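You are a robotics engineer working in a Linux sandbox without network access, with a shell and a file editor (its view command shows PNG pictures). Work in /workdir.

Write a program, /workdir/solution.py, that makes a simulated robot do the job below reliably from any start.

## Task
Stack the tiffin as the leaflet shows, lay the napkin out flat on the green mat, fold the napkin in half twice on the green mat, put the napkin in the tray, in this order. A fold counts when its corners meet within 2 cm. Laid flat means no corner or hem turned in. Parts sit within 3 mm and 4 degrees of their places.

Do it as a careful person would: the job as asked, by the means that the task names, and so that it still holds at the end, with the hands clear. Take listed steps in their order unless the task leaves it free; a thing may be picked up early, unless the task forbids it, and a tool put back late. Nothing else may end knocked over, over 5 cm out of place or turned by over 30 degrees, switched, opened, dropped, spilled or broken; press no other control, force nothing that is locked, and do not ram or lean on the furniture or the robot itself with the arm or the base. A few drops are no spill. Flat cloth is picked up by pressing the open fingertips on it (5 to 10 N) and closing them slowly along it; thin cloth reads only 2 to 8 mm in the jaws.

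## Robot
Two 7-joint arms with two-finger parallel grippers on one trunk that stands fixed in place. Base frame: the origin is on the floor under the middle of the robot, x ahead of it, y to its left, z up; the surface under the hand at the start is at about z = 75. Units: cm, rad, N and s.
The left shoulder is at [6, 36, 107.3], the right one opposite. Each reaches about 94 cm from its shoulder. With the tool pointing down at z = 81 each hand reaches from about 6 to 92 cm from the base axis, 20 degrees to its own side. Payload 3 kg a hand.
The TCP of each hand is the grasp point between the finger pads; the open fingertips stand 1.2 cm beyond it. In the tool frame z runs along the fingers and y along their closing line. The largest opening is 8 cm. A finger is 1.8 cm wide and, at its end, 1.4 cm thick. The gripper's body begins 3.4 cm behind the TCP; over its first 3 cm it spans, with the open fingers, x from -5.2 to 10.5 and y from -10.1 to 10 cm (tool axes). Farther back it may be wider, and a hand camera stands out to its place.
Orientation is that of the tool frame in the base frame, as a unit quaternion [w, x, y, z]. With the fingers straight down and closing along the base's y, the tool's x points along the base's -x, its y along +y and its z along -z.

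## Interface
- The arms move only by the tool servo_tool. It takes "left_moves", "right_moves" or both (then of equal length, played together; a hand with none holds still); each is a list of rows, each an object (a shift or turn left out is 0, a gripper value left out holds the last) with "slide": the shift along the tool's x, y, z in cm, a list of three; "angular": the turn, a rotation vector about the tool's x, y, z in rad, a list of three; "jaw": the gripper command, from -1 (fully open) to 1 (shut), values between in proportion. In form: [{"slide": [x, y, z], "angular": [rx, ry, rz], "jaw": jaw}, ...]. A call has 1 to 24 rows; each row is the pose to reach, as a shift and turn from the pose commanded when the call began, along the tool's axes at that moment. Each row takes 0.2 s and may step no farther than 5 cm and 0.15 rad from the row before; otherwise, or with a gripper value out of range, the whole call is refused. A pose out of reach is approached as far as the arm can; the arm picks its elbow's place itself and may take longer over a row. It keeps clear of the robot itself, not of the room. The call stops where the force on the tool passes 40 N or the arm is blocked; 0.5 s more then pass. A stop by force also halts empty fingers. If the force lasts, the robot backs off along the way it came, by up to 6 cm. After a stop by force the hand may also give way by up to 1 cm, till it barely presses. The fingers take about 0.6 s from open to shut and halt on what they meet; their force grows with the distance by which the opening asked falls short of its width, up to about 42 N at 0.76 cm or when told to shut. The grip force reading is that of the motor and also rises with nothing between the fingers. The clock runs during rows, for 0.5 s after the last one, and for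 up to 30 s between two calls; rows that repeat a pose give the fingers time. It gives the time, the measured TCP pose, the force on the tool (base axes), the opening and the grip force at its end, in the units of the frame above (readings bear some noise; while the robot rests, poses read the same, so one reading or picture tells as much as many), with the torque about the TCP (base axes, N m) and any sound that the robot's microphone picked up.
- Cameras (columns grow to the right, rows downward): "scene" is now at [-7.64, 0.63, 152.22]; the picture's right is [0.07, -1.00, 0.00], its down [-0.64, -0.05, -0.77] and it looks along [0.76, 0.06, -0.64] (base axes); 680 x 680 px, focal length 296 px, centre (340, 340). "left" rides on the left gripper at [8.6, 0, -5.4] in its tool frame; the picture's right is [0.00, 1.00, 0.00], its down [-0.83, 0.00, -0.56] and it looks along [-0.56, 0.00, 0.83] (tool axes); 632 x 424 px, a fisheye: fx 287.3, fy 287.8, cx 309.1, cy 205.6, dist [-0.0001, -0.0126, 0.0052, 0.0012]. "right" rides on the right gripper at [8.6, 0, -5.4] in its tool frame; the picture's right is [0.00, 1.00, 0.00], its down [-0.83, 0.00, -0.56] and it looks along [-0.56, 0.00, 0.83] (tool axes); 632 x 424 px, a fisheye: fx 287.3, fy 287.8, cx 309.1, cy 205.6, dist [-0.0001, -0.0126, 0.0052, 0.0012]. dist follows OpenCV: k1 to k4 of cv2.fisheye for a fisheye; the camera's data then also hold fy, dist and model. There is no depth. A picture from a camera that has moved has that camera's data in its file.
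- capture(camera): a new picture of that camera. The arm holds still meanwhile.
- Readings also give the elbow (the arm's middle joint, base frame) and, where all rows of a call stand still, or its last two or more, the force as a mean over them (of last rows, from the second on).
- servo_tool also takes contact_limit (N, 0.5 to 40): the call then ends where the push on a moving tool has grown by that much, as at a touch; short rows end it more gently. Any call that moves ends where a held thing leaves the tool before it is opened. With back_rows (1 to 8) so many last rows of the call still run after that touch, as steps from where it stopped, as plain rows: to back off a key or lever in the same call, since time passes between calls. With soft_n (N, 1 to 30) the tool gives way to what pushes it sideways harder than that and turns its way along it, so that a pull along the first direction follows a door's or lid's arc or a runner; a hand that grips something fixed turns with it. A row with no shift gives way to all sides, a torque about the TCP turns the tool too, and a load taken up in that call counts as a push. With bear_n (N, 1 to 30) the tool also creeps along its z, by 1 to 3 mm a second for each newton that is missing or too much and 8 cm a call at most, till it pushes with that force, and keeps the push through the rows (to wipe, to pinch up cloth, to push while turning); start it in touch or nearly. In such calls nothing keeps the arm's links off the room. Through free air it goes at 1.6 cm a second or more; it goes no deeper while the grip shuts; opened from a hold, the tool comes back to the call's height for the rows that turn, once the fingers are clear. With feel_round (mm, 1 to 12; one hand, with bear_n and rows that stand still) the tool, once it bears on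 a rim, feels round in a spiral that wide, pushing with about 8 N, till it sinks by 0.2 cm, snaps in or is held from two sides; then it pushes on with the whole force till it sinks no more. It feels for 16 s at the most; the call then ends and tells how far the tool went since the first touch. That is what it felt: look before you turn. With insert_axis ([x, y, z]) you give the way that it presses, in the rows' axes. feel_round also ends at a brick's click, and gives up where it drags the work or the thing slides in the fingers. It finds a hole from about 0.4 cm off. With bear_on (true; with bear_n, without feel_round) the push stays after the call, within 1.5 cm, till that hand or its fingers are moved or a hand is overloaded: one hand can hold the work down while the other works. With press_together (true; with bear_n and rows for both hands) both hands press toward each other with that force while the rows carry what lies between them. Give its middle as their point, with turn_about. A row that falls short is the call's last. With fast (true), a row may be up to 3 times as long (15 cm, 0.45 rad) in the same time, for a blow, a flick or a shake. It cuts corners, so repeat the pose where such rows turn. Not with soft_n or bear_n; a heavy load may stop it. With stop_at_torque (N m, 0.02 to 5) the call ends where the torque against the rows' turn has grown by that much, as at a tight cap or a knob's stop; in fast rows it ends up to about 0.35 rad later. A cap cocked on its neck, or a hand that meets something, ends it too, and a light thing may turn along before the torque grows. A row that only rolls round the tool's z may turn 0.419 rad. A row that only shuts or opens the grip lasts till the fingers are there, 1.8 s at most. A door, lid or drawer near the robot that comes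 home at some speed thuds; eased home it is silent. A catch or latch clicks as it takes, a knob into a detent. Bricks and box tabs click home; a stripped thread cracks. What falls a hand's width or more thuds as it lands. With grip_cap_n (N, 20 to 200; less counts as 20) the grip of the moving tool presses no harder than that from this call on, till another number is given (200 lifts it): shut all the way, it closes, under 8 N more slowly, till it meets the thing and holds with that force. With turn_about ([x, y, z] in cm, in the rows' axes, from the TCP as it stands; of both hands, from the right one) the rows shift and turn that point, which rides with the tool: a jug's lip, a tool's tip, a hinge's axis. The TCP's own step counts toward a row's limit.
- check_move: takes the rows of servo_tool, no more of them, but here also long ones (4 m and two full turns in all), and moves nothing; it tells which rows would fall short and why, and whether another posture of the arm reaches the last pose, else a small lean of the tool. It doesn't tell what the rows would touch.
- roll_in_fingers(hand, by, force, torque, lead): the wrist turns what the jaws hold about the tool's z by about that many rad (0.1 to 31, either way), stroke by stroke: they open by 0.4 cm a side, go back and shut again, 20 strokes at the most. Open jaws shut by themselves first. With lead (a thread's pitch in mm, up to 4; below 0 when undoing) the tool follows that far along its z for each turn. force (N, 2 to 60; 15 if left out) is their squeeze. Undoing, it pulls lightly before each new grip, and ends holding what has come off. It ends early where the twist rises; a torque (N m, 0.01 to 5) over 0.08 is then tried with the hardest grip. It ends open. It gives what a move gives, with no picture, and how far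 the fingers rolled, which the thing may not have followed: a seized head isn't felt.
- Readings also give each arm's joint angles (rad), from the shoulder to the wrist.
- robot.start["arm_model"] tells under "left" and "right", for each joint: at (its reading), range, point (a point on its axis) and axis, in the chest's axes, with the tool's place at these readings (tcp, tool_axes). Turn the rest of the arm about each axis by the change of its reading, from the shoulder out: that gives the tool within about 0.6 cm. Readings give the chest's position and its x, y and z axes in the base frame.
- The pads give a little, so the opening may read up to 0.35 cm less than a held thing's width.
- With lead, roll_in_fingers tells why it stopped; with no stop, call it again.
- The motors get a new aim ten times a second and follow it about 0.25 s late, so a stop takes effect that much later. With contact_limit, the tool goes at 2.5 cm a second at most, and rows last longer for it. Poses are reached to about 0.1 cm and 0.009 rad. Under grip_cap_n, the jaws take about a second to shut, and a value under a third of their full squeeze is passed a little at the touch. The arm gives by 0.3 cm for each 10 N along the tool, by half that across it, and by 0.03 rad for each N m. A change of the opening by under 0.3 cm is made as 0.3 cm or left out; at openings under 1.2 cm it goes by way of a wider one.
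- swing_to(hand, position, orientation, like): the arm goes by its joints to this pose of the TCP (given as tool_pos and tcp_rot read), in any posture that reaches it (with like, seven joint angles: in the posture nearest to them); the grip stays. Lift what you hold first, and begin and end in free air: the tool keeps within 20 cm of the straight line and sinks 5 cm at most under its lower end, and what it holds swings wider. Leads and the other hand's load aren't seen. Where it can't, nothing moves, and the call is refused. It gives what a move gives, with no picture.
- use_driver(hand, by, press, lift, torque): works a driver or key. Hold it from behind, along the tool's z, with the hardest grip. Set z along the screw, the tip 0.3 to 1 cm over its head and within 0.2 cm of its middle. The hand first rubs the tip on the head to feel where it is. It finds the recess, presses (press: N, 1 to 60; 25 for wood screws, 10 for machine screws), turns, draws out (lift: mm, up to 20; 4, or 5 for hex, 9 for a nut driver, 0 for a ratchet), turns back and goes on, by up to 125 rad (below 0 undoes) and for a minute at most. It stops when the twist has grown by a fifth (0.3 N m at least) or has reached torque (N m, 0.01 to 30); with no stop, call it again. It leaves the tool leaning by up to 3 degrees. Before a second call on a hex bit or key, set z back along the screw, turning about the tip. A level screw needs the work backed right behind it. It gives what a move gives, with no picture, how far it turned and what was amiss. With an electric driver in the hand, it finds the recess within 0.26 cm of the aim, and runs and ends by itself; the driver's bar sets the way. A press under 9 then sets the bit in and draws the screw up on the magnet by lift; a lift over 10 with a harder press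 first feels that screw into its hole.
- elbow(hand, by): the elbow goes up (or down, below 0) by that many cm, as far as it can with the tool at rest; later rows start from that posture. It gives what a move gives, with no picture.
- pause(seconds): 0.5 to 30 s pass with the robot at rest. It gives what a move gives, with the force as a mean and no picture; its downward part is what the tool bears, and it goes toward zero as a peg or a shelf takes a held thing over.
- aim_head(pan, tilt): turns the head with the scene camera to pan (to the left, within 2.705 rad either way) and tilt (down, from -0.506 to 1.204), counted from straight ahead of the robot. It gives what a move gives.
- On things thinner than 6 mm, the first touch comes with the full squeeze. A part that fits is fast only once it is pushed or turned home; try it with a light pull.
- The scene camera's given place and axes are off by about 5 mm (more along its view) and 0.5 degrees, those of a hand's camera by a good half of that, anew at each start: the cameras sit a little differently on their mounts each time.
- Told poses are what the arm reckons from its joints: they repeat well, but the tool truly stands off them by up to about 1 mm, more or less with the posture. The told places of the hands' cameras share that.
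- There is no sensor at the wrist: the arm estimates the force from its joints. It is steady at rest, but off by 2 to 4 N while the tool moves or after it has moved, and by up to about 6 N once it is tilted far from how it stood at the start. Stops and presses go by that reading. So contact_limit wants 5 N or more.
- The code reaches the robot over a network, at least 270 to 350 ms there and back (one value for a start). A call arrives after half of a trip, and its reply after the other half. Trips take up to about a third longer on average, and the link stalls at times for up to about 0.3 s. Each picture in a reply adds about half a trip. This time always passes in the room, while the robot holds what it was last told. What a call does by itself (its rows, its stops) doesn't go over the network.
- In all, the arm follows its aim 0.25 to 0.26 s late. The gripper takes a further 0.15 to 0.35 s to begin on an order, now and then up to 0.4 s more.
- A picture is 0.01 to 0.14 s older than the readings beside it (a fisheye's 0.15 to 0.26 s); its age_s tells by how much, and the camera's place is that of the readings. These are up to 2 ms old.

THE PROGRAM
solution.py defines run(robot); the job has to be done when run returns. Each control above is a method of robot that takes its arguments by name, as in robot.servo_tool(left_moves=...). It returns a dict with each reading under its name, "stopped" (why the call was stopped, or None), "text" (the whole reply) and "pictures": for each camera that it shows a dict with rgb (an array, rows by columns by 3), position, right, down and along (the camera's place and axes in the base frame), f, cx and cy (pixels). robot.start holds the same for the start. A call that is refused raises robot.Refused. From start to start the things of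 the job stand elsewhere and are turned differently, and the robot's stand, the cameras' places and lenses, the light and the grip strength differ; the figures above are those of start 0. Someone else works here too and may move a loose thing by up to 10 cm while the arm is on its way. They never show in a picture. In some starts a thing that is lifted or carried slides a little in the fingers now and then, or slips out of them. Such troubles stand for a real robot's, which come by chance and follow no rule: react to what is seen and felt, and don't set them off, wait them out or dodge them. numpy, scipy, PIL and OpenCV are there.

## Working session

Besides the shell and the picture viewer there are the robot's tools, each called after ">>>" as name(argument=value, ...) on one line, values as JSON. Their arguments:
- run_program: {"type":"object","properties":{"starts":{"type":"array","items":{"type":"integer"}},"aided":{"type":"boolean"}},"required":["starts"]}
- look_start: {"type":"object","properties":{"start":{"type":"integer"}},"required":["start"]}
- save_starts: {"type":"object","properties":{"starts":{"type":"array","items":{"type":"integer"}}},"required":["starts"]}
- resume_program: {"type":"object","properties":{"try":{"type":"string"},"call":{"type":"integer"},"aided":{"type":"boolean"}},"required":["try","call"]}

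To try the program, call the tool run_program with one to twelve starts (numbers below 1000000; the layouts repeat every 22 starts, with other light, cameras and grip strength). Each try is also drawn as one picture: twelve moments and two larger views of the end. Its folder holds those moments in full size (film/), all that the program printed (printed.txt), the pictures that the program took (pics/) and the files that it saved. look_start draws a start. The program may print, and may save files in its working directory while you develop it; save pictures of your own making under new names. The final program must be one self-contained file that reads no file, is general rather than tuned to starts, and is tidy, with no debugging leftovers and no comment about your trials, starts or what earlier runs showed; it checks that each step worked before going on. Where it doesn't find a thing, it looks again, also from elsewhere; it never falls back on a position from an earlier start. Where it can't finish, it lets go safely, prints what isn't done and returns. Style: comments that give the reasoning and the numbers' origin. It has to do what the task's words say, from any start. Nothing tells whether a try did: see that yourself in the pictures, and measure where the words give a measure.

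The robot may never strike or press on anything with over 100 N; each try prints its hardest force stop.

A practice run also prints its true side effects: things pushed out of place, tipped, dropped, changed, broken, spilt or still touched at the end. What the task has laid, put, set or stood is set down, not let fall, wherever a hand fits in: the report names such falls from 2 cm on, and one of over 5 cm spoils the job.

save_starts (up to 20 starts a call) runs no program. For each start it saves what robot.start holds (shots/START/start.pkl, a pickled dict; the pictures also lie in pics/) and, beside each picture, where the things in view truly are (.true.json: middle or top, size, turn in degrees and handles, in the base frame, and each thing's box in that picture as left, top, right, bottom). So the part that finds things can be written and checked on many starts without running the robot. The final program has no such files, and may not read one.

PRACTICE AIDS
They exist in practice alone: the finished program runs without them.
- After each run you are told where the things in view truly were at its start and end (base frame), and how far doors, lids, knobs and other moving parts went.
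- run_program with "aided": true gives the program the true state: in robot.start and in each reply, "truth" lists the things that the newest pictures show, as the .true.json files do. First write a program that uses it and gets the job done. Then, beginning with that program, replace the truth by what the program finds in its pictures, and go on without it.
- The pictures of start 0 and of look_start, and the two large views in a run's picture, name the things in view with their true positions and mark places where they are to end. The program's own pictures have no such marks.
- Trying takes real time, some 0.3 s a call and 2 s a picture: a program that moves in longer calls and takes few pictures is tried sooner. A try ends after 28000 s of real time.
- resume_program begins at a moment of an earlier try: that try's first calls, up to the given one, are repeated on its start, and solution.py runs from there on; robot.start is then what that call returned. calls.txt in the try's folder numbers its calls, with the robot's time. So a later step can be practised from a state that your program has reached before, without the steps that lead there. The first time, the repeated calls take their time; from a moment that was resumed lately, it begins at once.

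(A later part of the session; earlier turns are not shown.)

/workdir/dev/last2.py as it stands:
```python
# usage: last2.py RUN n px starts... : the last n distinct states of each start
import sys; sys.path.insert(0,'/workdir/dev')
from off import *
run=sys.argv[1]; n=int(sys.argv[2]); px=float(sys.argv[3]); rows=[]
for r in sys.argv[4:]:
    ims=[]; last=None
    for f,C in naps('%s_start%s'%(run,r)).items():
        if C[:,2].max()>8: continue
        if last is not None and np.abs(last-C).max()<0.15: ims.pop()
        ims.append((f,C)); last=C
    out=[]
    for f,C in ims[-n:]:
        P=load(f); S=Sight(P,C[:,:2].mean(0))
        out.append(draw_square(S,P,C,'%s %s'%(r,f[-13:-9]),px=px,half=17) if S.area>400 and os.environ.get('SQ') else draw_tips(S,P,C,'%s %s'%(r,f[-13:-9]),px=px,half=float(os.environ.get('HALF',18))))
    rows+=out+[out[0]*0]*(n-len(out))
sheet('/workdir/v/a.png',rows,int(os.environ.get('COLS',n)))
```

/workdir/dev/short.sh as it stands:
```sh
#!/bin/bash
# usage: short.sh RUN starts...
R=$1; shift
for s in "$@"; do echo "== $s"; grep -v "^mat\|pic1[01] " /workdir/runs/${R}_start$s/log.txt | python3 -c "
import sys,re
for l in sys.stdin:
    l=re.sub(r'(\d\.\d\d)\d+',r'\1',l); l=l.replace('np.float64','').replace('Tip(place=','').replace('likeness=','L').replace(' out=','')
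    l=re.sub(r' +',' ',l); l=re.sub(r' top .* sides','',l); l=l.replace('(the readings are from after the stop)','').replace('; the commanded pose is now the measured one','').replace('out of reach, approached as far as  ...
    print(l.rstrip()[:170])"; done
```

>>> run_program(starts=[0,1,2,4,5,6,7,8,9,14,15,19], aided=true)

```text
start 0: the program ran to its end; ended at 256 s after 92 calls; force stops 0; side effects: none; picture: runs/059_start0/film.png
truly, at the start (base frame, cm): rice tin middle [54.9, 39.4, 77.3], turned -90.0 degrees; dal tin middle [72.2, 27.0, 77.3], turned -91.0 degrees; stew tin middle [66.4, 43.2, 77.3], turned -89.0 degrees; tiffin lid middle [85.0, 38.6, 76.7], turned -87.0 degrees; napkin middle [84.3, -33.9, 76.7], its own corners [[83.0, -24.0, 75.3], [88.5, -30.8, 75.1], [91.6, -40.3, 75.1], [76.8, -33.1, 75.1]], 26% lying open; green mat top [66.5, 2.5, 75.2], turned 90.0 degrees; tray top [56.5, -30.0, 75.5], turned -106.0 degrees; tiffin carrier middle [58.7, 27.0, 82.0], turned -90.0 degrees; tray middle [56.5, -30.0, 76.4], turned -106.0 degrees; spice scoop middle [59.0, 58.0, 75.5], turned -20.0 degrees; salt cup middle [58.0, 66.5, 77.0], turned -90.0 degrees
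truly, at the end (base frame, cm): rice tin middle [54.9, 39.4, 77.3], turned -90.0 degrees; dal tin middle [72.2, 27.0, 77.3], turned -91.0 degrees; stew tin middle [66.4, 43.2, 77.3], turned -89.0 degrees; tiffin lid middle [85.0, 38.6, 76.7], turned -87.0 degrees; napkin middle [64.7, 1.7, 75.4], its own corners [[51.1, -11.8, 75.4], [50.7, 14.5, 75.3], [78.0, 16.1, 76.0], [77.2, -11.0, 76.6]], 97% lying open; green mat top [66.5, 2.5, 75.2], turned 90.0 degrees; tray top [56.5, -30.0, 75.5], turned -106.0 degrees; tiffin leaflet middle [93.7, 4.5, 88.3], turned -90.0 degrees; tiffin carrier middle [58.7, 27.0, 82.0], turned -90.0 degrees; salt cup middle [58.0, 66.5, 77.0], turned -90.0 degrees; spice scoop middle [59.0, 58.0, 75.5], turned -20.0 degrees; tray middle [56.5, -30.0, 76.4], turned -106.0 degrees; turmeric cup middle [58.0, 75.5, 77.0], turned -90.0 degrees

start 1: the program ran to its end; ended at 331 s after 122 calls; force stops 2, the hardest at 40 N; side effects: none; picture: runs/059_start1/film.png
truly, at the start (base frame, cm): rice tin middle [45.2, 27.4, 77.3], turned -92.0 degrees; dal tin middle [71.8, 16.8, 77.3], turned -92.0 degrees; stew tin middle [69.9, 31.5, 77.3], turned -76.0 degrees; tiffin lid middle [84.2, 28.3, 76.7], turned -78.0 degrees; napkin middle [84.4, -43.9, 76.7], its own corners [[83.0, -34.0, 75.3], [88.5, -40.8, 75.1], [91.6, -50.3, 75.1], [76.8, -43.1, 75.1]], 26% lying open; green mat top [66.6, -7.5, 75.2], turned 90.0 degrees; tray top [60.5, -39.4, 75.5], turned -93.0 degrees; tiffin carrier middle [58.7, 17.0, 82.0], turned -90.0 degrees; tray middle [60.5, -39.4, 76.4], turned -93.0 degrees; tiffin leaflet middle [93.7, -5.5, 88.3], turned -90.0 degrees; spice scoop middle [59.0, 48.0, 75.5],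 turned -20.0 degrees
truly, at the end (base frame, cm): rice tin middle [45.2, 27.4, 77.3], turned -92.0 degrees; dal tin middle [71.8, 16.8, 77.3], turned -92.0 degrees; stew tin middle [69.9, 31.5, 77.3], turned -76.0 degrees; tiffin lid middle [84.2, 28.3, 76.7], turned -78.0 degrees; napkin middle [63.8, -8.2, 75.6], its own corners [[50.5, -19.1, 75.4], [50.0, 2.7, 75.2], [76.5, 5.7, 75.3], [74.8, -21.2, 76.5]], 82% lying open; green mat top [66.6, -7.5, 75.2], turned 90.0 degrees; tray top [60.5, -39.4, 75.5], turned -93.0 degrees; tiffin leaflet middle [93.7, -5.5, 88.3], turned -90.0 degrees; tiffin carrier middle [58.7, 17.0, 82.0], turned -90.0 degrees; turmeric cup middle [58.0, 65.5, 77.0], turned -90.0 degrees; tray middle [60.5, -39.4, 76.4], turned -93.0 degrees; salt cup middle [58.0, 56.5, 77.0], turned -90.0 degrees; spice scoop middle [59.0, 48.0, 75.5], turned -20.0 degrees

start 2: the program ran to its end; ended at 220 s after 79 calls; force stops 0; side effects: none; picture: runs/059_start2/film.png
truly, at the start (base frame, cm): rice tin middle [56.4, 43.0, 77.3], turned -68.0 degrees; dal tin middle [72.5, 27.0, 77.3], turned -90.0 degrees; stew tin middle [70.7, 41.3, 77.3], turned -95.0 degrees; tiffin lid middle [84.5, 35.0, 76.7], turned -77.0 degrees; napkin middle [84.3, -33.9, 76.7], its own corners [[83.0, -24.0, 75.3], [88.5, -30.8, 75.1], [91.6, -40.3, 75.1], [76.8, -33.1, 75.1]], 26% lying open; green mat top [66.5, 2.5, 75.2], turned 90.0 degrees; tray top [59.4, -30.8, 75.5], turned -108.0 degrees; tray middle [59.4, -30.8, 76.4], turned -108.0 degrees; tiffin carrier middle [58.7, 27.0, 82.0], turned -90.0 degrees
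truly, at the end (base frame, cm): rice tin middle [56.4, 43.0, 77.3], turned -68.0 degrees; dal tin middle [72.5, 27.0, 77.3], turned -90.0 degrees; stew tin middle [70.7, 41.3, 77.3], turned -95.0 degrees; tiffin lid middle [84.5, 35.0, 76.7], turned -77.0 degrees; napkin middle [64.0, 2.5, 75.4], its own corners [[50.8, -11.0, 75.3], [75.9, -10.9, 76.7], [77.8, 16.1, 76.2], [51.4, 15.1, 75.3]], 94% lying open; green mat top [66.5, 2.5, 75.2], turned 90.0 degrees; tray top [59.4, -30.8, 75.5], turned -108.0 degrees; tiffin leaflet middle [93.7, 4.5, 88.3], turned -90.0 degrees; tiffin carrier middle [58.7, 27.0, 82.0], turned -90.0 degrees; salt cup middle [58.0, 66.5, 77.0], turned -90.0 degrees; turmeric cup middle [58.0, 75.5, 77.0], turned -90.0 degrees; spice scoop middle [59.0, 58.0, 75.5], turned -20.0 degrees; tray middle [59.4, -30.8, 76.4], turned -108.0 degrees

start 4: the program ran to its end; ended at 155 s after 53 calls; force stops 0; side effects: none; picture: runs/059_start4/film.png
truly, at the start (base frame, cm): rice tin middle [56.5, 44.5, 77.3], turned -115.0 degrees; dal tin middle [72.5, 27.0, 77.3], turned -90.0 degrees; stew tin middle [70.0, 43.8, 77.3], turned -79.0 degrees; tiffin lid middle [85.9, 33.6, 76.7], turned -106.0 degrees; napkin middle [84.3, -33.9, 76.7], its own corners [[83.0, -24.0, 75.3], [88.5, -30.8, 75.1], [91.6, -40.3, 75.1], [76.8, -33.1, 75.1]], 26% lying open; green mat top [66.5, 2.5, 75.2], turned 90.0 degrees; tray top [54.6, -29.9, 75.5], turned -96.0 degrees; tiffin carrier middle [58.7, 27.0, 82.0], turned -90.0 degrees; tray middle [54.6, -29.9, 76.4], turned -96.0 degrees; spice scoop middle [59.0, 58.0, 75.5], turned -20.0 degrees; tiffin leaflet middle [92.6, 3.3, 88.3], turned -91.0 degrees
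truly, at the end (base frame, cm): rice tin middle [56.5, 44.5, 77.3], turned -115.0 degrees; dal tin middle [72.5, 27.0, 77.3], turned -90.0 degrees; stew tin middle [70.0, 43.8, 77.3], turned -79.0 degrees; tiffin lid middle [85.9, 33.6, 76.7], turned -106.0 degrees; napkin middle [71.7, -4.0, 75.6], its own corners [[79.2, -20.9, 75.1], [63.7, -5.3, 75.9], [72.2, 15.0, 75.3], [59.8, -2.1, 75.3]], 49% lying open; green mat top [66.5, 2.5, 75.2], turned 90.0 degrees; tray top [54.6, -29.9, 75.5], turned -96.0 degrees; tiffin leaflet middle [92.6, 3.3, 88.3], turned -91.0 degrees; tiffin carrier middle [58.7, 27.0, 82.0], turned -90.0 degrees; salt cup middle [58.0, 66.5, 77.0], turned -90.0 degrees; tray middle [54.6, -29.9, 76.4], turned -96.0 degrees; turmeric cup middle [58.0, 75.5, 77.0], turned -90.0 degrees; spice scoop middle [59.0, 58.0, 75.5], turned -20.0 degrees

start 5: the program ran to its end; ended at 111 s after 39 calls; force stops 0; side effects: none; picture: runs/059_start5/film.png
truly, at the start (base frame, cm): rice tin middle [52.0, 44.4, 77.3], turned -82.0 degrees; dal tin middle [71.5, 28.4, 77.3], turned -91.0 degrees; stew tin middle [71.7, 40.2, 77.3], turned -88.0 degrees; tiffin lid middle [84.1, 31.9, 76.7], turned -94.0 degrees; napkin middle [84.3, -33.9, 76.7], its own corners [[83.0, -24.0, 75.3], [88.5, -30.8, 75.1], [91.6, -40.3, 75.1], [76.8, -33.1, 75.1]], 26% lying open; green mat top [66.5, 2.5, 75.2], turned 90.0 degrees; tray top [60.7, -29.5, 75.5], turned -99.0 degrees; tiffin carrier middle [58.7, 27.0, 82.0], turned -90.0 degrees; tray middle [60.7, -29.5, 76.4], turned -99.0 degrees; tiffin leaflet middle [92.6, 3.9, 88.3], turned -90.0 degrees
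truly, at the end (base frame, cm): rice tin middle [52.0, 44.4, 77.3], turned -82.0 degrees; dal tin middle [71.5, 28.4, 77.3], turned -91.0 degrees; stew tin middle [71.7, 40.2, 77.3], turned -88.0 degrees; tiffin lid middle [84.1, 31.9, 76.7], turned -94.0 degrees; napkin middle [68.5, -0.5, 75.8], its own corners [[74.0, -14.0, 78.3], [56.2, 3.5, 75.3], [79.2, 15.7, 75.7], [59.2, 3.3, 75.8]], 46% lying open; green mat top [66.5, 2.5, 75.2], turned 90.0 degrees; tray top [60.7, -29.5, 75.5], turned -99.0 degrees; tiffin leaflet middle [92.6, 3.9, 88.3], turned -90.0 degrees; tiffin carrier middle [58.7, 27.0, 82.0], turned -90.0 degrees; tray middle [60.7, -29.5, 76.4], turned -99.0 degrees; salt cup middle [58.0, 66.5, 77.0], turned -90.0 degrees; spice scoop middle [59.0, 58.0, 75.5], turned -20.0 degrees; turmeric cup middle [58.0, 75.5, 77.0], turned -90.0 degrees

start 6: the program ran to its end; ended at 259 s after 93 calls; force stops 0; side effects: none; picture: runs/059_start6/film.png
truly, at the start (base frame, cm): rice tin middle [54.4, 50.8, 77.3], turned -113.0 degrees; dal tin middle [72.5, 37.0, 77.3], turned -90.0 degrees; stew tin middle [68.7, 54.4, 77.3], turned -95.0 degrees; tiffin lid middle [86.0, 46.8, 76.7], turned -118.0 degrees; napkin middle [84.3, -23.9, 76.7], its own corners [[83.0, -14.0, 75.3], [88.5, -20.8, 75.1], [91.6, -30.3, 75.1], [76.8, -23.1, 75.1]], 26% lying open; green mat top [66.5, 12.5, 75.2], turned 90.0 degrees; tray top [58.6, -17.7, 75.5], turned -87.0 degrees; tiffin carrier middle [58.7, 37.0, 82.0], turned -90.0 degrees; tray middle [58.6, -17.7, 76.4], turned -87.0 degrees
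truly, at the end (base frame, cm): rice tin middle [54.4, 50.8, 77.3], turned -113.0 degrees; dal tin middle [72.5, 37.0, 77.3], turned -90.0 degrees; stew tin middle [68.7, 54.4, 77.3], turned -95.0 degrees; tiffin lid middle [86.0, 46.8, 76.7], turned -118.0 degrees; napkin middle [64.7, 11.2, 75.4], its own corners [[51.4, -2.3, 76.3], [50.9, 24.2, 75.3], [78.1, 25.0, 76.2], [76.9, -2.0, 76.8]], 95% lying open; green mat top [66.5, 12.5, 75.2], turned 90.0 degrees; tray top [58.6, -17.7, 75.5], turned -87.0 degrees; tiffin leaflet middle [92.9, 15.8, 88.3], turned -88.0 degrees; tiffin carrier middle [58.7, 37.0, 82.0], turned -90.0 degrees; tray middle [58.6, -17.7, 76.4], turned -87.0 degrees

start 7: the program ran to its end; ended at 147 s after 53 calls; force stops 0; side effects: none; picture: runs/059_start7/film.png
truly, at the start (base frame, cm): rice tin middle [54.2, 51.7, 77.3], turned -97.0 degrees; dal tin middle [72.5, 37.0, 77.3], turned -90.0 degrees; stew tin middle [68.6, 53.9, 77.3], turned -72.0 degrees; tiffin lid middle [84.0, 49.1, 76.7], turned -97.0 degrees; napkin middle [84.3, -23.9, 76.7], its own corners [[83.0, -14.0, 75.3], [88.5, -20.8, 75.1], [91.6, -30.3, 75.1], [76.8, -23.1, 75.1]], 26% lying open; green mat top [66.5, 12.5, 75.2], turned 90.0 degrees; tray top [52.4, -21.6, 75.5], turned -118.0 degrees; tiffin carrier middle [58.7, 37.0, 82.0], turned -90.0 degrees; tray middle [52.4, -21.6, 76.4], turned -118.0 degrees; spice scoop middle [59.0, 68.0, 75.5], turned -20.0 degrees
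truly, at the end (base frame, cm): rice tin middle [54.2, 51.7, 77.3], turned -97.0 degrees; dal tin middle [72.5, 37.0, 77.3], turned -90.0 degrees; stew tin middle [68.6, 53.9, 77.3], turned -72.0 degrees; tiffin lid middle [84.0, 49.1, 76.7], turned -97.0 degrees; napkin middle [69.0, 10.3, 75.9], its own corners [[55.6, -0.3, 76.1], [60.0, 19.5, 75.4], [75.8, 24.8, 76.0], [78.5, 1.7, 76.0]], 57% lying open; green mat top [66.5, 12.5, 75.2], turned 90.0 degrees; tray top [52.4, -21.6, 75.5], turned -118.0 degrees; tiffin leaflet middle [92.8, 15.9, 88.3], turned -89.0 degrees; tiffin carrier middle [58.7, 37.0, 82.0], turned -90.0 degrees; tray middle [52.4, -21.6, 76.4], turned -118.0 degrees

start 8: the program ran to its end; ended at 345 s after 125 calls; force stops 0; side effects: none; picture: runs/059_start8/film.png
truly, at the start (base frame, cm): rice tin middle [56.4, 41.8, 77.3], turned -64.0 degrees; dal tin middle [71.3, 27.9, 77.3], turned -89.0 degrees; stew tin middle [71.3, 40.2, 77.3], turned -90.0 degrees; tiffin lid middle [85.7, 38.0, 76.7], turned -92.0 degrees; napkin middle [84.3, -33.9, 76.7], its own corners [[83.0, -24.0, 75.3], [88.5, -30.8, 75.1], [91.6, -40.3, 75.1], [76.8, -33.1, 75.1]], 26% lying open; green mat top [66.5, 2.5, 75.2], turned 90.0 degrees; tray top [61.4, -33.6, 75.5], turned -87.0 degrees; tiffin carrier middle [58.7, 27.0, 82.0], turned -90.0 degrees; tray middle [61.4, -33.6, 76.4], turned -87.0 degrees; spice scoop middle [59.0, 58.0, 75.5], turned -20.0 degrees; salt cup middle [58.0, 66.5, 77.0], turned -90.0 degrees
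truly, at the end (base frame, cm): rice tin middle [56.4, 41.8, 77.3], turned -64.0 degrees; dal tin middle [71.3, 27.9, 77.3], turned -89.0 degrees; stew tin middle [71.3, 40.2, 77.3], turned -90.0 degrees; tiffin lid middle [85.7, 38.0, 76.7], turned -92.0 degrees; napkin middle [59.4, 2.9, 75.6], its own corners [[46.2, -10.6, 75.4], [57.6, 11.5, 75.3], [70.6, 18.1, 75.7], [71.8, -8.7, 76.6]], 79% lying open; green mat top [66.5, 2.5, 75.2], turned 90.0 degrees; tray top [61.4, -33.6, 75.5], turned -87.0 degrees; tiffin carrier middle [58.7, 27.0, 82.0], turned -90.0 degrees; tiffin leaflet middle [93.7, 4.5, 88.3], turned -90.0 degrees; salt cup middle [58.0, 66.5, 77.0], turned -90.0 degrees; spice scoop middle [59.0, 58.0, 75.5], turned -20.0 degrees; turmeric cup middle [58.0, 75.5, 77.0], turned -90.0 degrees; tray middle [61.4, -33.6, 76.4], turned -87.0 degrees

start 9: the program ran to its end; ended at 117 s after 41 calls; force stops 0; side effects: none; picture: runs/059_start9/film.png
truly, at the start (base frame, cm): rice tin middle [54.0, 51.2, 77.3], turned -81.0 degrees; dal tin middle [71.9, 36.9, 77.3], turned -95.0 degrees; stew tin middle [67.6, 55.0, 77.3], turned -85.0 degrees; tiffin lid middle [86.3, 44.0, 76.7], turned -101.0 degrees; napkin middle [84.3, -23.9, 76.7], its own corners [[83.0, -14.0, 75.3], [88.5, -20.8, 75.1], [91.6, -30.3, 75.1], [76.8, -23.1, 75.1]], 26% lying open; green mat top [66.5, 12.5, 75.2], turned 90.0 degrees; tray top [60.3, -21.1, 75.5], turned -99.0 degrees; tiffin carrier middle [58.7, 37.0, 82.0], turned -90.0 degrees; tray middle [60.3, -21.1, 76.4], turned -99.0 degrees
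truly, at the end (base frame, cm): rice tin middle [54.0, 51.2, 77.3], turned -81.0 degrees; dal tin middle [71.9, 36.9, 77.3], turned -95.0 degrees; stew tin middle [67.6, 55.0, 77.3], turned -85.0 degrees; tiffin lid middle [86.3, 44.0, 76.7], turned -101.0 degrees; napkin middle [71.2, 6.8, 75.8], its own corners [[73.7, -10.8, 75.1], [73.3, 7.7, 75.3], [76.6, 25.3, 75.3], [58.0, 9.2, 75.3]], 48% lying open; green mat top [66.5, 12.5, 75.2], turned 90.0 degrees; tray top [60.3, -21.1, 75.5], turned -99.0 degrees; tiffin leaflet middle [93.7, 14.5, 88.3], turned -90.0 degrees; tray middle [60.3, -21.1, 76.4], turned -99.0 degrees; tiffin carrier middle [58.7, 37.0, 82.0], turned -90.0 degrees

start 14: the program ran to its end; ended at 233 s after 76 calls; force stops 3, the hardest at 50 N; side effects: none; picture: runs/059_start14/film.png
truly, at the start (base frame, cm): rice tin middle [49.9, 41.2, 77.3], turned -125.0 degrees; dal tin middle [72.5, 27.0, 77.3], turned -90.0 degrees; stew tin middle [68.5, 40.7, 77.3], turned -85.0 degrees; tiffin lid middle [83.7, 33.0, 76.7], turned -85.0 degrees; napkin middle [84.3, -33.9, 76.7], its own corners [[83.0, -24.0, 75.3], [88.5, -30.8, 75.1], [91.6, -40.3, 75.1], [76.8, -33.1, 75.1]], 26% lying open; green mat top [66.5, 2.5, 75.2], turned 90.0 degrees; tray top [60.8, -32.6, 75.5], turned -77.0 degrees; tray middle [60.8, -32.6, 76.4], turned -77.0 degrees; tiffin carrier middle [58.7, 27.0, 82.0], turned -90.0 degrees
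truly, at the end (base frame, cm): rice tin middle [49.9, 41.2, 77.3], turned -125.0 degrees; dal tin middle [72.5, 27.0, 77.3], turned -90.0 degrees; stew tin middle [68.5, 40.7, 77.3], turned -85.0 degrees; tiffin lid middle [83.7, 33.0, 76.7], turned -85.0 degrees; napkin middle [67.0, 1.2, 75.9], its own corners [[51.9, -8.4, 76.0], [58.8, 8.5, 75.3], [79.9, 14.1, 76.4], [76.8, -9.9, 76.6]], 60% lying open; green mat top [66.5, 2.5, 75.2], turned 90.0 degrees; tray top [60.8, -32.6, 75.5], turned -77.0 degrees; salt cup middle [58.0, 66.5, 77.0], turned -90.0 degrees; spice scoop middle [59.0, 58.0, 75.5], turned -20.0 degrees; turmeric cup middle [58.0, 75.5, 77.0], turned -90.0 degrees

start 15: the program ran to its end; ended at 237 s after 76 calls; force stops 2, the hardest at 47 N; side effects: none; picture: runs/059_start15/film.png
truly, at the start (base frame, cm): rice tin middle [53.0, 41.4, 77.3], turned -115.0 degrees; dal tin middle [72.5, 27.0, 77.3], turned -90.0 degrees; stew tin middle [69.9, 43.9, 77.3], turned -119.0 degrees; tiffin lid middle [85.2, 37.8, 76.7], turned -119.0 degrees; napkin middle [84.3, -33.9, 76.7], its own corners [[83.0, -24.0, 75.3], [88.5, -30.8, 75.1], [91.6, -40.3, 75.1], [76.8, -33.1, 75.1]], 26% lying open; green mat top [66.5, 2.5, 75.2], turned 90.0 degrees; tray top [60.7, -30.2, 75.5], turned -74.0 degrees; tiffin carrier middle [58.7, 27.0, 82.0], turned -90.0 degrees; tray middle [60.7, -30.2, 76.4], turned -74.0 degrees; spice scoop middle [59.0, 58.0, 75.5], turned -20.0 degrees
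truly, at the end (base frame, cm): rice tin middle [53.0, 41.4, 77.3], turned -115.0 degrees; dal tin middle [72.5, 27.0, 77.3], turned -90.0 degrees; stew tin middle [69.9, 43.9, 77.3], turned -119.0 degrees; tiffin lid middle [85.2, 37.8, 76.7], turned -119.0 degrees; napkin middle [66.6, 0.9, 76.0], its own corners [[52.9, -9.2, 76.2], [58.7, 2.5, 75.6], [78.0, 13.7, 76.3], [77.1, -8.7, 76.5]], 60% lying open; green mat top [66.5, 2.5, 75.2], turned 90.0 degrees; tray top [60.7, -30.2, 75.5], turned -74.0 degrees; salt cup middle [58.0, 66.5, 77.0], turned -90.0 degrees; spice scoop middle [59.0, 58.0, 75.5], turned -20.0 degrees; turmeric cup middle [58.0, 75.5, 77.0], turned -90.0 degrees

start 19: the program ran to its end; ended at 295 s after 111 calls; force stops 1, the hardest at 40 N; side effects: none; picture: runs/059_start19/film.png
truly, at the start (base frame, cm): rice tin middle [54.1, 61.7, 77.3], turned -89.0 degrees; dal tin middle [72.5, 47.0, 77.3], turned -90.0 degrees; stew tin middle [66.6, 62.6, 77.3], turned -98.0 degrees; tiffin lid middle [79.9, 61.8, 76.7], turned -96.0 degrees; napkin middle [84.3, -13.9, 76.7], its own corners [[83.0, -4.0, 75.3], [88.5, -10.8, 75.1], [91.6, -20.3, 75.1], [76.8, -13.1, 75.1]], 26% lying open; green mat top [66.5, 22.5, 75.2], turned 90.0 degrees; tray top [54.8, -12.6, 75.5], turned -121.0 degrees; tray middle [54.8, -12.6, 76.4], turned -121.0 degrees; spice scoop middle [59.0, 78.0, 75.5], turned -20.0 degrees; salt cup middle [58.0, 86.5, 77.0], turned -90.0 degrees
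truly, at the end (base frame, cm): rice tin middle [54.1, 61.7, 77.3], turned -89.0 degrees; dal tin middle [72.5, 47.0, 77.3], turned -90.0 degrees; stew tin middle [66.6, 62.6, 77.3], turned -98.0 degrees; tiffin lid middle [79.9, 61.8, 76.7], turned -96.0 degrees; napkin middle [61.6, 21.7, 75.4], its own corners [[74.5, 36.2, 75.5], [47.1, 33.2, 75.1], [49.5, 7.4, 75.4], [75.3, 10.1, 75.4]], 94% lying open; green mat top [66.5, 22.5, 75.2], turned 90.0 degrees; tray top [54.8, -12.6, 75.5], turned -121.0 degrees; tiffin carrier middle [58.7, 47.0, 82.0], turned -90.0 degrees; tiffin leaflet middle [93.1, 24.2, 88.3], turned -88.0 degrees; tray middle [54.8, -12.6, 76.4], turned -121.0 degrees
```

```bash
cd /workdir; for s in 0 1 2 4 5 6 7 8 9 14 15 19; do echo "== $s $(grep -o 't[0-9]* .* open [0-9.]*' runs/059_start$s/log.txt | awk '{printf "%s:%s ", $1, $NF}')"; grep "^square\|CRASH\|GIVEUP" runs/059_start$s/log.txt | cut -c1-80; done; rm -f v/a.png; SQ=1 COLS=8 python3 dev/last2.py 059 4 6.4 0 1 2 4 5 6 7 8 9 14 15 19
```

```text
== 0 t5:0.26 t8:0.26 t39:0.3 t90:0.44 t156:0.78 t214:0.97 t234:0.97 t255:0.97 
square 689.44 0.93 0.25 [1.36 1.24 0.78 0.37] 24.11
square 690.02 0.95 0.08 [0.99 1.01 0.8  0.38] 21.62
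square 688.02 0.95 0.06 [0.91 0.72 0.79 0.47] 20.78
== 1 t6:0.26 t9:0.26 t40:0.35 t88:0.45 t149:0.76 t214:0.87 t274:0.83 t330:0.82 
square 662.89 0.91 0.47 [3.33 1.96 0.71 0.75] 42.26
square 631.27 0.8 0.45 [2.64 4.12 0.91 0.82] 45.27
GIVEUP time
== 2 t5:0.26 t7:0.26 t38:0.49 t84:0.45 t140:0.82 t198:0.95 t219:0.94 
square 684.62 0.94 0.26 [0.99 1.21 0.87 0.46] 21.39
square 686.73 0.97 0.23 [0.93 0.74 0.9  0.44] 16.64
square 686.73 0.97 0.23 [0.93 0.74 0.9  0.44] 16.64
== 4 t5:0.26 t8:0.26 t39:0.38 t90:0.43 t154:0.49 
== 5 t5:0.26 t8:0.26 t39:0.36 t87:0.41 t109:0.46 
== 6 t5:0.26 t8:0.26 t38:0.42 t88:0.5 t144:0.75 t204:0.95 t258:0.95 
square 723.65 0.95 0.17 [1.58 1.96 1.81 0.54] 25.98
square 736.46 1.0 0.17 [0.78 0.64 0.45 0.59] 15.35
square 736.46 1.0 0.17 [0.78 0.64 0.45 0.59] 15.35
== 7 t4:0.26 t7:0.26 t37:0.36 t86:0.38 t146:0.57 
== 8 t4:0.26 t7:0.26 t37:0.32 t88:0.44 t150:0.64 t208:0.61 t218:0.61 t277:0.73 t337:0.79 t340:0.79 t344:0.79 
square 533.36 0.81 1.78 [8.   4.41 0.99 6.13] 117.53
GIVEUP time
== 9 t5:0.26 t8:0.26 t39:0.34 t91:0.46 t113:0.48 t116:0.48 
== 14 t5:0.26 t8:0.26 t39:0.33 t89:0.46 t148:0.6 t167:0.6 t178:0.6 t198:0.6 t207:0.6 t227:0.6 
== 15 t5:0.26 t8:0.26 t39:0.31 t90:0.42 t147:0.6 t169:0.6 t179:0.6 t201:0.6 t211:0.6 t231:0.6 
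== 19 t4:0.26 t6:0.26 t37:0.42 t85:0.77 t103:0.82 t171:0.92 t231:0.94 t272:0.93 t294:0.94 
square 644.19 0.97 0.14 [1.91 1.38 2.1  1.  ] 31.8
square 654.58 0.97 0.21 [1.95 0.86 0.91 1.02] 30.04
square 649.01 0.98 0.42 [1.64 0.28 0.69 0.87] 19.6
square 655.95 0.99 0.33 [1.72 0.39 0.83 0.8 ] 23.53
```

View /workdir/v/a.png

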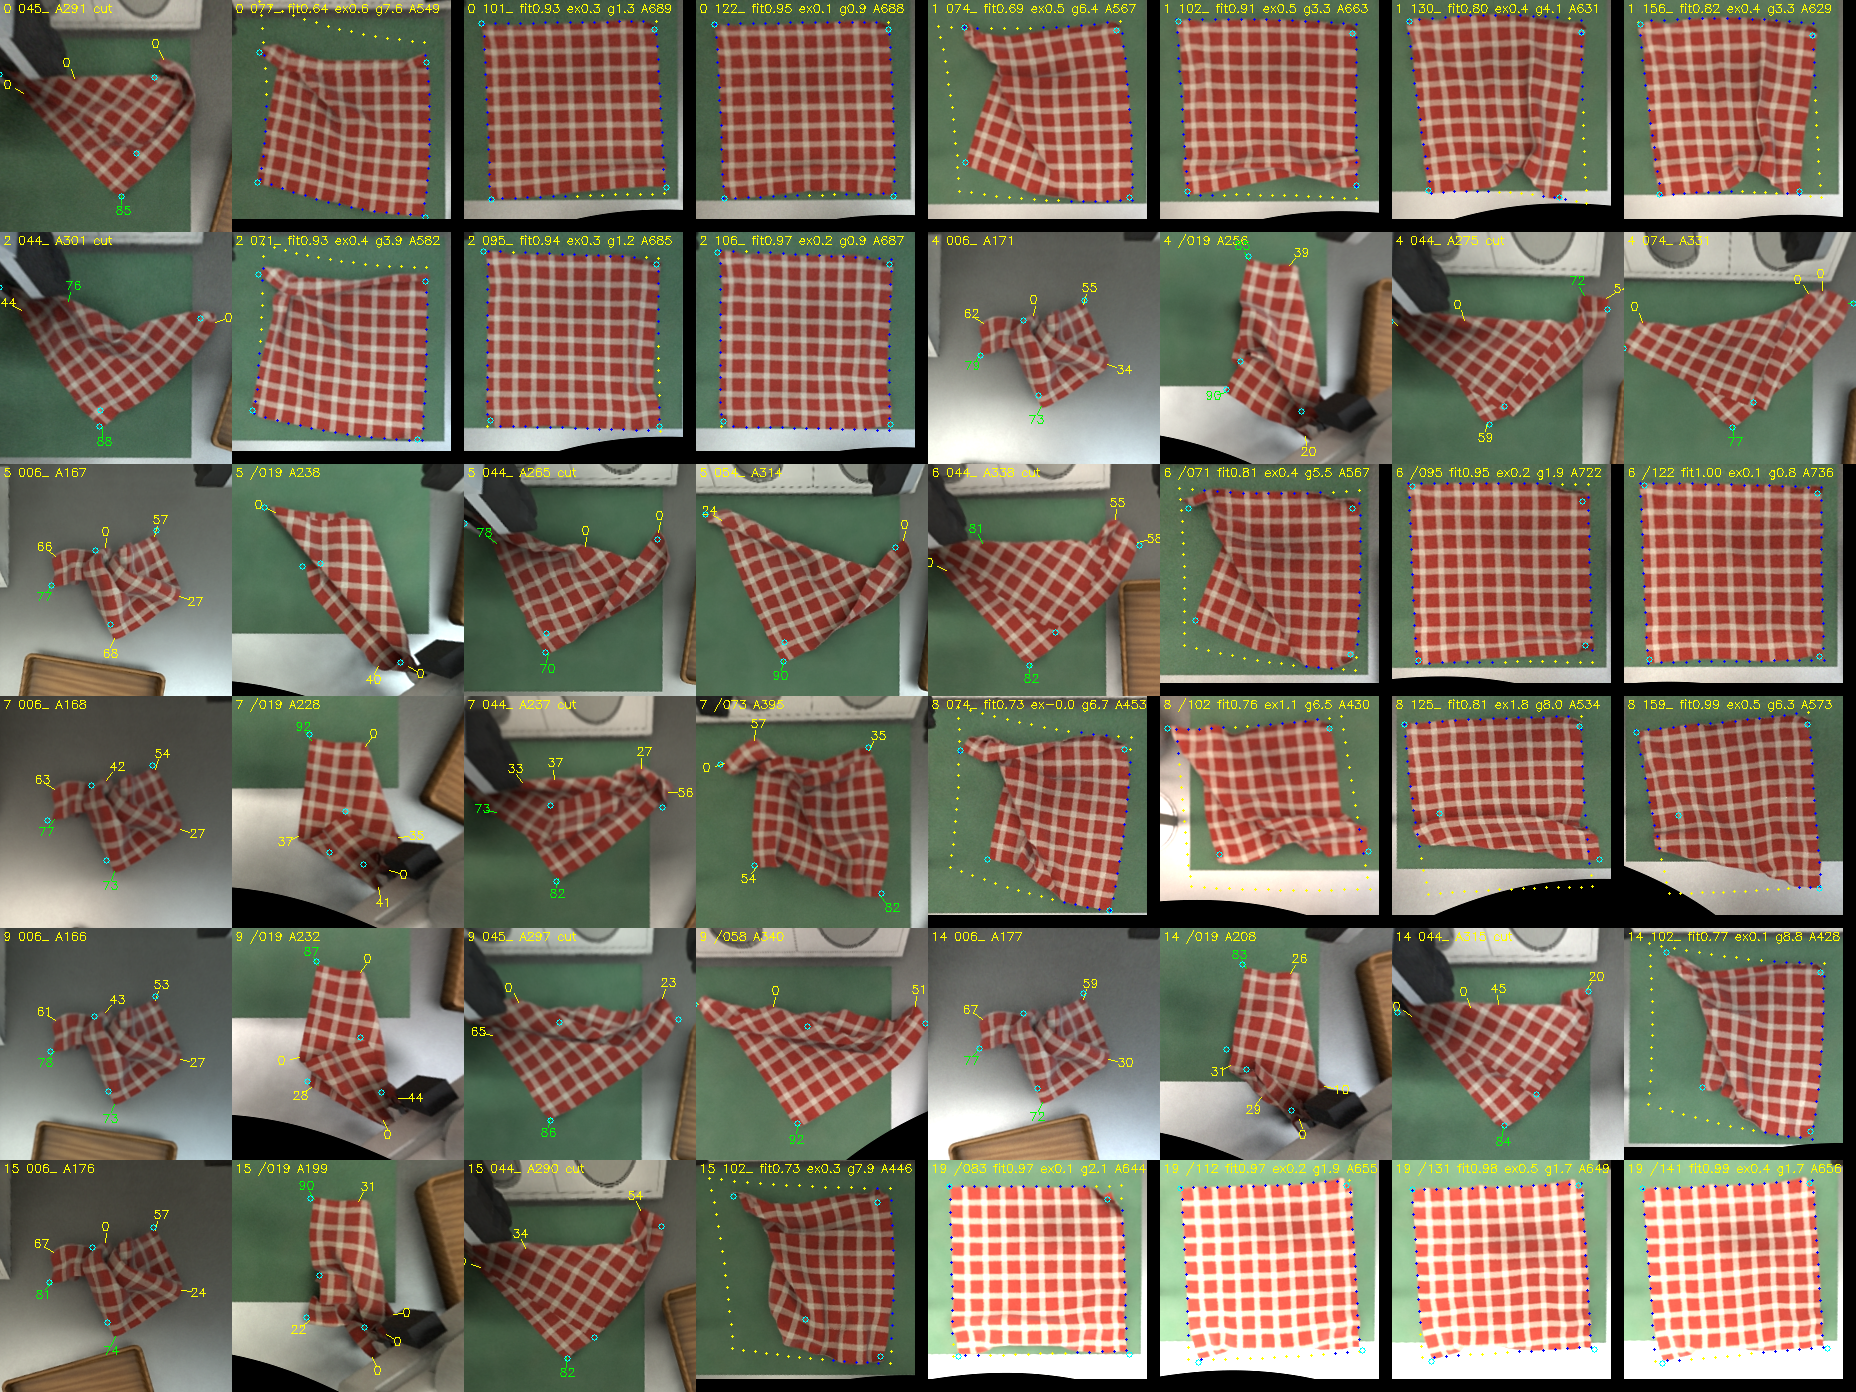

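```bash
cd /workdir; dev/short.sh 059 4 5 9 | grep -v "pic[123] \|^tip \|open_up" | cut -c1-150;  dev/short.sh 059 1 14 8| sed -n '/pic5/,$p' | grep -v "pic[123] \|^tip \|open_up\|^tips\|second\|True" | cut -c1-140 | head -48
```

```text
== 4
 . gather True (8.0 0.2)
tips 256.02 ((2.73 0.2) (23.84 0.0) (26.3 0.85) (13.15 0.91))
second ([69.71 -2.77] [0.86 0.5 ] 0.85) [68.68 -7.04 76.55 0.34 0. 0. ] 4.5
 . gather True (0.16 0.18)
tight 23.9 29.83 (0.6 -3.5 0.1) (-0.1 4.0 -1.6)
 . lay True (0.16 0.18)
 pic4 r t90 77.5,-18.6,2.3 62.4,-2.5,0.6 75.6,15.2,1.3 59.5,-0.3,0.1 open 0.43 [22.1 22.1 22.4 25.8] max 33.9
tips 274.86 ((31.28 0.58) (27.64 0.66) (13.49 0.0) (8.99 0.0) (1.81 0.0) (19.99 0.58))
second ([ 79.59 -14.79] [0.8 0.59] 0.66) [ 73.83 -13.21 76.55 1.72 0. 0. ] 4.5
 . gather True (0.16 0.28)
tight 26.4 28.38 (0.1 -2.4 0.2) (-0.3 2.7 -0.2)
 . lay True (0.16 0.28)
 pic5 r t154 79.2,-20.9,-0.1 63.7,-5.3,0.7 72.2,15.0,0.1 59.8,-2.1,0.1 open 0.49 [22. 22. 21.1 27. ] max 36.6
== 5
 . gather True (8.02 0.15)
tips 237.87 ((0.69 0.0) (31.67 0.0))
second ([69.43 8.72] [0.5 0.87] 0.0) [68.01 6.67 76.55 0.69 0. 0. ] 3.0
 . gather True (0.19 0.15)
tight 29.35 30.02 (0.2 -0.5 -1.9) (2.2 3.5 0.4)
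 . lay True (0.23 0.15)
 pic4 r t87 73.9,-14.0,3.1 56.2,3.5,0.1 76.4,16.1,2.6 59.2,3.3,0.6 open 0.41 [25.1 23.9 21.5 22.8] max 30.2
tips 266.0 ((21.6 0.71) (26.75 0.0) (15.62 0.0) (2.5 0.78))
second ([56.18 3. ] [-0.98 0.18] 0.71) [58.87 2.96 76.55 0.46 0. 0. ] 4.5
 !! 91.1 ['right hand OOR: row 4 (row 4: the arm would meet the other arm; short by 2.4 cm and 0.07 rad)']
 . gather False (0.23 5.36)
 pic5 r t109 74.0,-14.0,3.1 56.2,3.5,0.1 79.2,15.7,0.5 59.2,3.3,0.6 open 0.46 [25.1 26. 23.5 22.9] max 30.3
== 9
 . gather True (8.0 0.26)
tips 232.65 ((3.47 0.0) (1.97 0.46) (19.93 0.0) (23.25 0.88) (14.88 0.0) (11.71 0.28))
second ([57.96 9.02] [0.85 0.53] 0.88) [56.52 6.56 76.55 0.47 0. 0. ] 4.28
 . gather True (0.23 0.23)
tight 20.9 27.04 (0.5 -2.1 -0.4) (0.4 3.8 -0.3)
 . lay True (0.23 0.23)
 pic4 r t91 73.7,-10.8,-0.1 73.3,7.7,0.1 77.0,24.9,1.8 58.0,9.2,0.1 open 0.46 [18.5 17.7 24.7 25.4] max 35.9
tips 296.2 ((21.98 0.85) (33.01 0.0) (30.86 0.24) (8.38 0.0) (6.22 0.71))
second ([58.3 9. ] [-0.98 0.18] 0.85) [61.1 9.32 76.55 0.67 0. 0. ] 4.5
 !! 94.8 ['right hand OOR: row 6 (row 6: the arm would meet the other arm; short by 0.6 cm and 0.01 rad)']
 . gather False (0.23 5.39)
 pic5 l t113 73.7,-10.8,-0.1 73.3,7.7,0.1 76.6,25.3,0.1 58.0,9.2,0.1 open 0.48 [18.5 17.9 24.6 25.4] max 36.2
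 pic6 l t116 73.7,-10.8,-0.1 73.3,7.7,0.1 76.6,25.3,0.1 58.0,9.2,0.1 open 0.48 [18.5 17.9 24.6 25.4] max 36.2
 pic5 r t149 51.0,-22.6,0.4 56.4,3.1,0.1 77.5,3.2,1.1 77.1,-20.5,1.3 open 0.76 [26.3 21.1 23.7 26.2] max 37.0
draw_home {'left': ([56.18, 2.88]), 'right': ([ 50.68, -22.75])} {'left': (6.7), 'right': (6.7)}
 !! 163.7 ['stopped in row 6 (right hand): the force on the tool passed its limit at 40 N ']
 !! 166.1 ['stopped in row 9 (right hand): the force on the tool passed its limit at 40 N ']
tight 21.74 22.99 (-1.1 0.2 0.1) (0.4 2.0 0.7)
 pic6 r t214 52.5,-21.7,0.3 51.5,4.7,0.1 78.1,6.1,0.1 76.2,-21.1,1.3 open 0.87 [26.4 26.6 27.3 23.7] max 37.8
square 662.89 0.91 0.47 [3.33 1.96 0.71 0.75] 42.26
stroke 9 3.33 [ 53.8 -10.88] [-0.72 -0.69]
stroke 11 2.98 [ 53.05 -17.88] [-0.69 0.72]
stroke 4 1.5 [52.42 -2.62] [-1. 0.02]
 pic7 r t274 49.0,-17.7,0.2 50.0,2.7,0.0 76.5,5.7,0.1 74.8,-21.2,1.3 open 0.83 [20.4 26.7 27. 26.1] max 36.1
square 631.27 0.8 0.45 [2.64 4.12 0.91 0.82] 45.27
stroke 14 4.12 [ 48.95 -18.03] [-0.07 -1. ]
stroke 18 2.49 [ 57.45 -19.53] [-0.75 -0.66]
stroke 7 2.41 [51.45 -8.53] [-0.75 -0.66]
 pic8 r t330 50.5,-19.1,0.2 50.0,2.7,0.0 76.5,5.7,0.1 74.8,-21.2,1.3 open 0.82 [21.8 26.7 27. 24.4] max 35.9
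GIVEUP time
== 14
tight 21.81 26.51 (-0.3 -4.7 -1.4) (1.9 2.3 0.2)
 pic4 r t89 78.6,-14.7,1.1 62.5,-6.6,0.7 75.4,15.1,1.9 57.6,-1.6,0.1 open 0.46 [18. 25.3 24.5 24.8] max 30.0
tight 20.62 20.98 (0.9 -6.9 0.3) (-0.2 4.2 -2.5)
 pic5 r t148 51.9,-8.4,0.8 58.8,8.5,0.1 79.9,14.1,1.2 76.8,-9.9,1.4 open 0.6 [18.3 21.9 24.2 25. ] max 35.9
draw_home {'left': ([58.8, 8.5]), 'right': ([51.3 , -8.12])} {'left': (6.7), 'right': (6.7)}
 !! 154.5 ['stopped in row 19 (right hand): the force on the tool passed its limit at 49 N  (hand on the other arm)']
 . gather False (5.01 5.01)
 pic6 r t167 51.9,-8.4,0.8 58.8,8.5,0.1 79.9,14.1,1.2 76.8,-9.9,1.4 open 0.6 [18.3 21.9 24.2 25. ] max 35.9
 pic7 r t178 51.9,-8.4,0.8 58.8,8.5,0.1 79.9,14.1,1.2 76.8,-9.9,1.4 open 0.6 [18.3 21.9 24.2 25. ] max 35.9
draw_home {'left': ([58.92, 8.52]), 'right': ([51.3 , -8.23])} {'left': (6.7), 'right': (6.7)}
 !! 183.4 ['stopped in row 19 (right hand): the force on the tool passed its limit at 50 N  (hand on the other arm)']
 . gather False (5.01 5.01)
 pic8 r t198 51.9,-8.4,0.8 58.8,8.5,0.1 79.9,14.1,1.2 76.8,-9.9,1.4 open 0.6 [18.3 21.9 24.2 25. ] max 35.9
 pic9 r t207 51.9,-8.4,0.8 58.8,8.5,0.1 79.9,14.1,1.2 76.8,-9.9,1.4 open 0.6 [18.3 21.9 24.2 25. ] max 35.9
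draw_home {'left': ([58.82, 8.5 ]), 'right': ([51.32, -8.25])} {'left': (6.7), 'right': (6.7)}
 !! 213.3 ['stopped in row 19 (left hand): the force on the tool passed its limit at 48 N  (hand on the other arm)']
 . gather False (5.01 5.01)
== 8
tight 22.27 28.71 (1.1 -2.8 0.9) (-0.2 4.2 -1.2)
 pic4 r t88 79.4,-15.3,2.3 62.2,-6.8,0.2 75.5,15.0,2.5 58.4,-3.3,0.1 open 0.44 [19.3 25.6 25.2 24.3] max 30.6
tight 20.98 22.67 (0.4 -3.7 1.2) (-0.2 4.3 -1.8)
 pic5 r t150 50.9,-8.8,0.6 58.9,10.3,0.1 75.9,14.5,0.3 76.1,-11.2,1.2 open 0.64 [20.7 17.5 25.7 25.3] max 34.2
draw_home {'left': ([59.3 , 9.88]), 'right': ([51.18, -8.75])} {'left': (6.7), 'right': (6.7)}
tight 19.5 18.83 (-0.9 -4.6 1.0) (-0.6 4.9 -1.8)
 pic6 r t208 53.3,-8.1,0.1 52.9,15.2,0.1 72.5,23.3,0.9 72.5,-2.0,1.4 open 0.61 [23.3 21.2 25.3 20.2] max 36.8
 pic7 l t218 53.3,-8.1,0.1 52.9,15.2,0.1 72.5,23.3,0.9 72.5,-2.0,1.4 open 0.61 [23.3 21.2 25.3 20.2] max 36.8
draw_home {'left': ([52.53, 15.42]), 'right': ([53.28, -7.71])} {'left': (6.7), 'right': (6.7)}
tight 19.5 22.88 (-0.2 -3.0 0.6) (-0.7 3.2 -1.6)
 pic8 r t277 51.9,-12.0,0.4 59.2,13.0,0.1 73.0,18.5,0.7 72.8,-8.9,1.4 open 0.73 [26. 14.9 27.4 21.2] max 37.1
square 533.36 0.81 1.78 [8. 4.41 0.99 6.13] 117.53
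```

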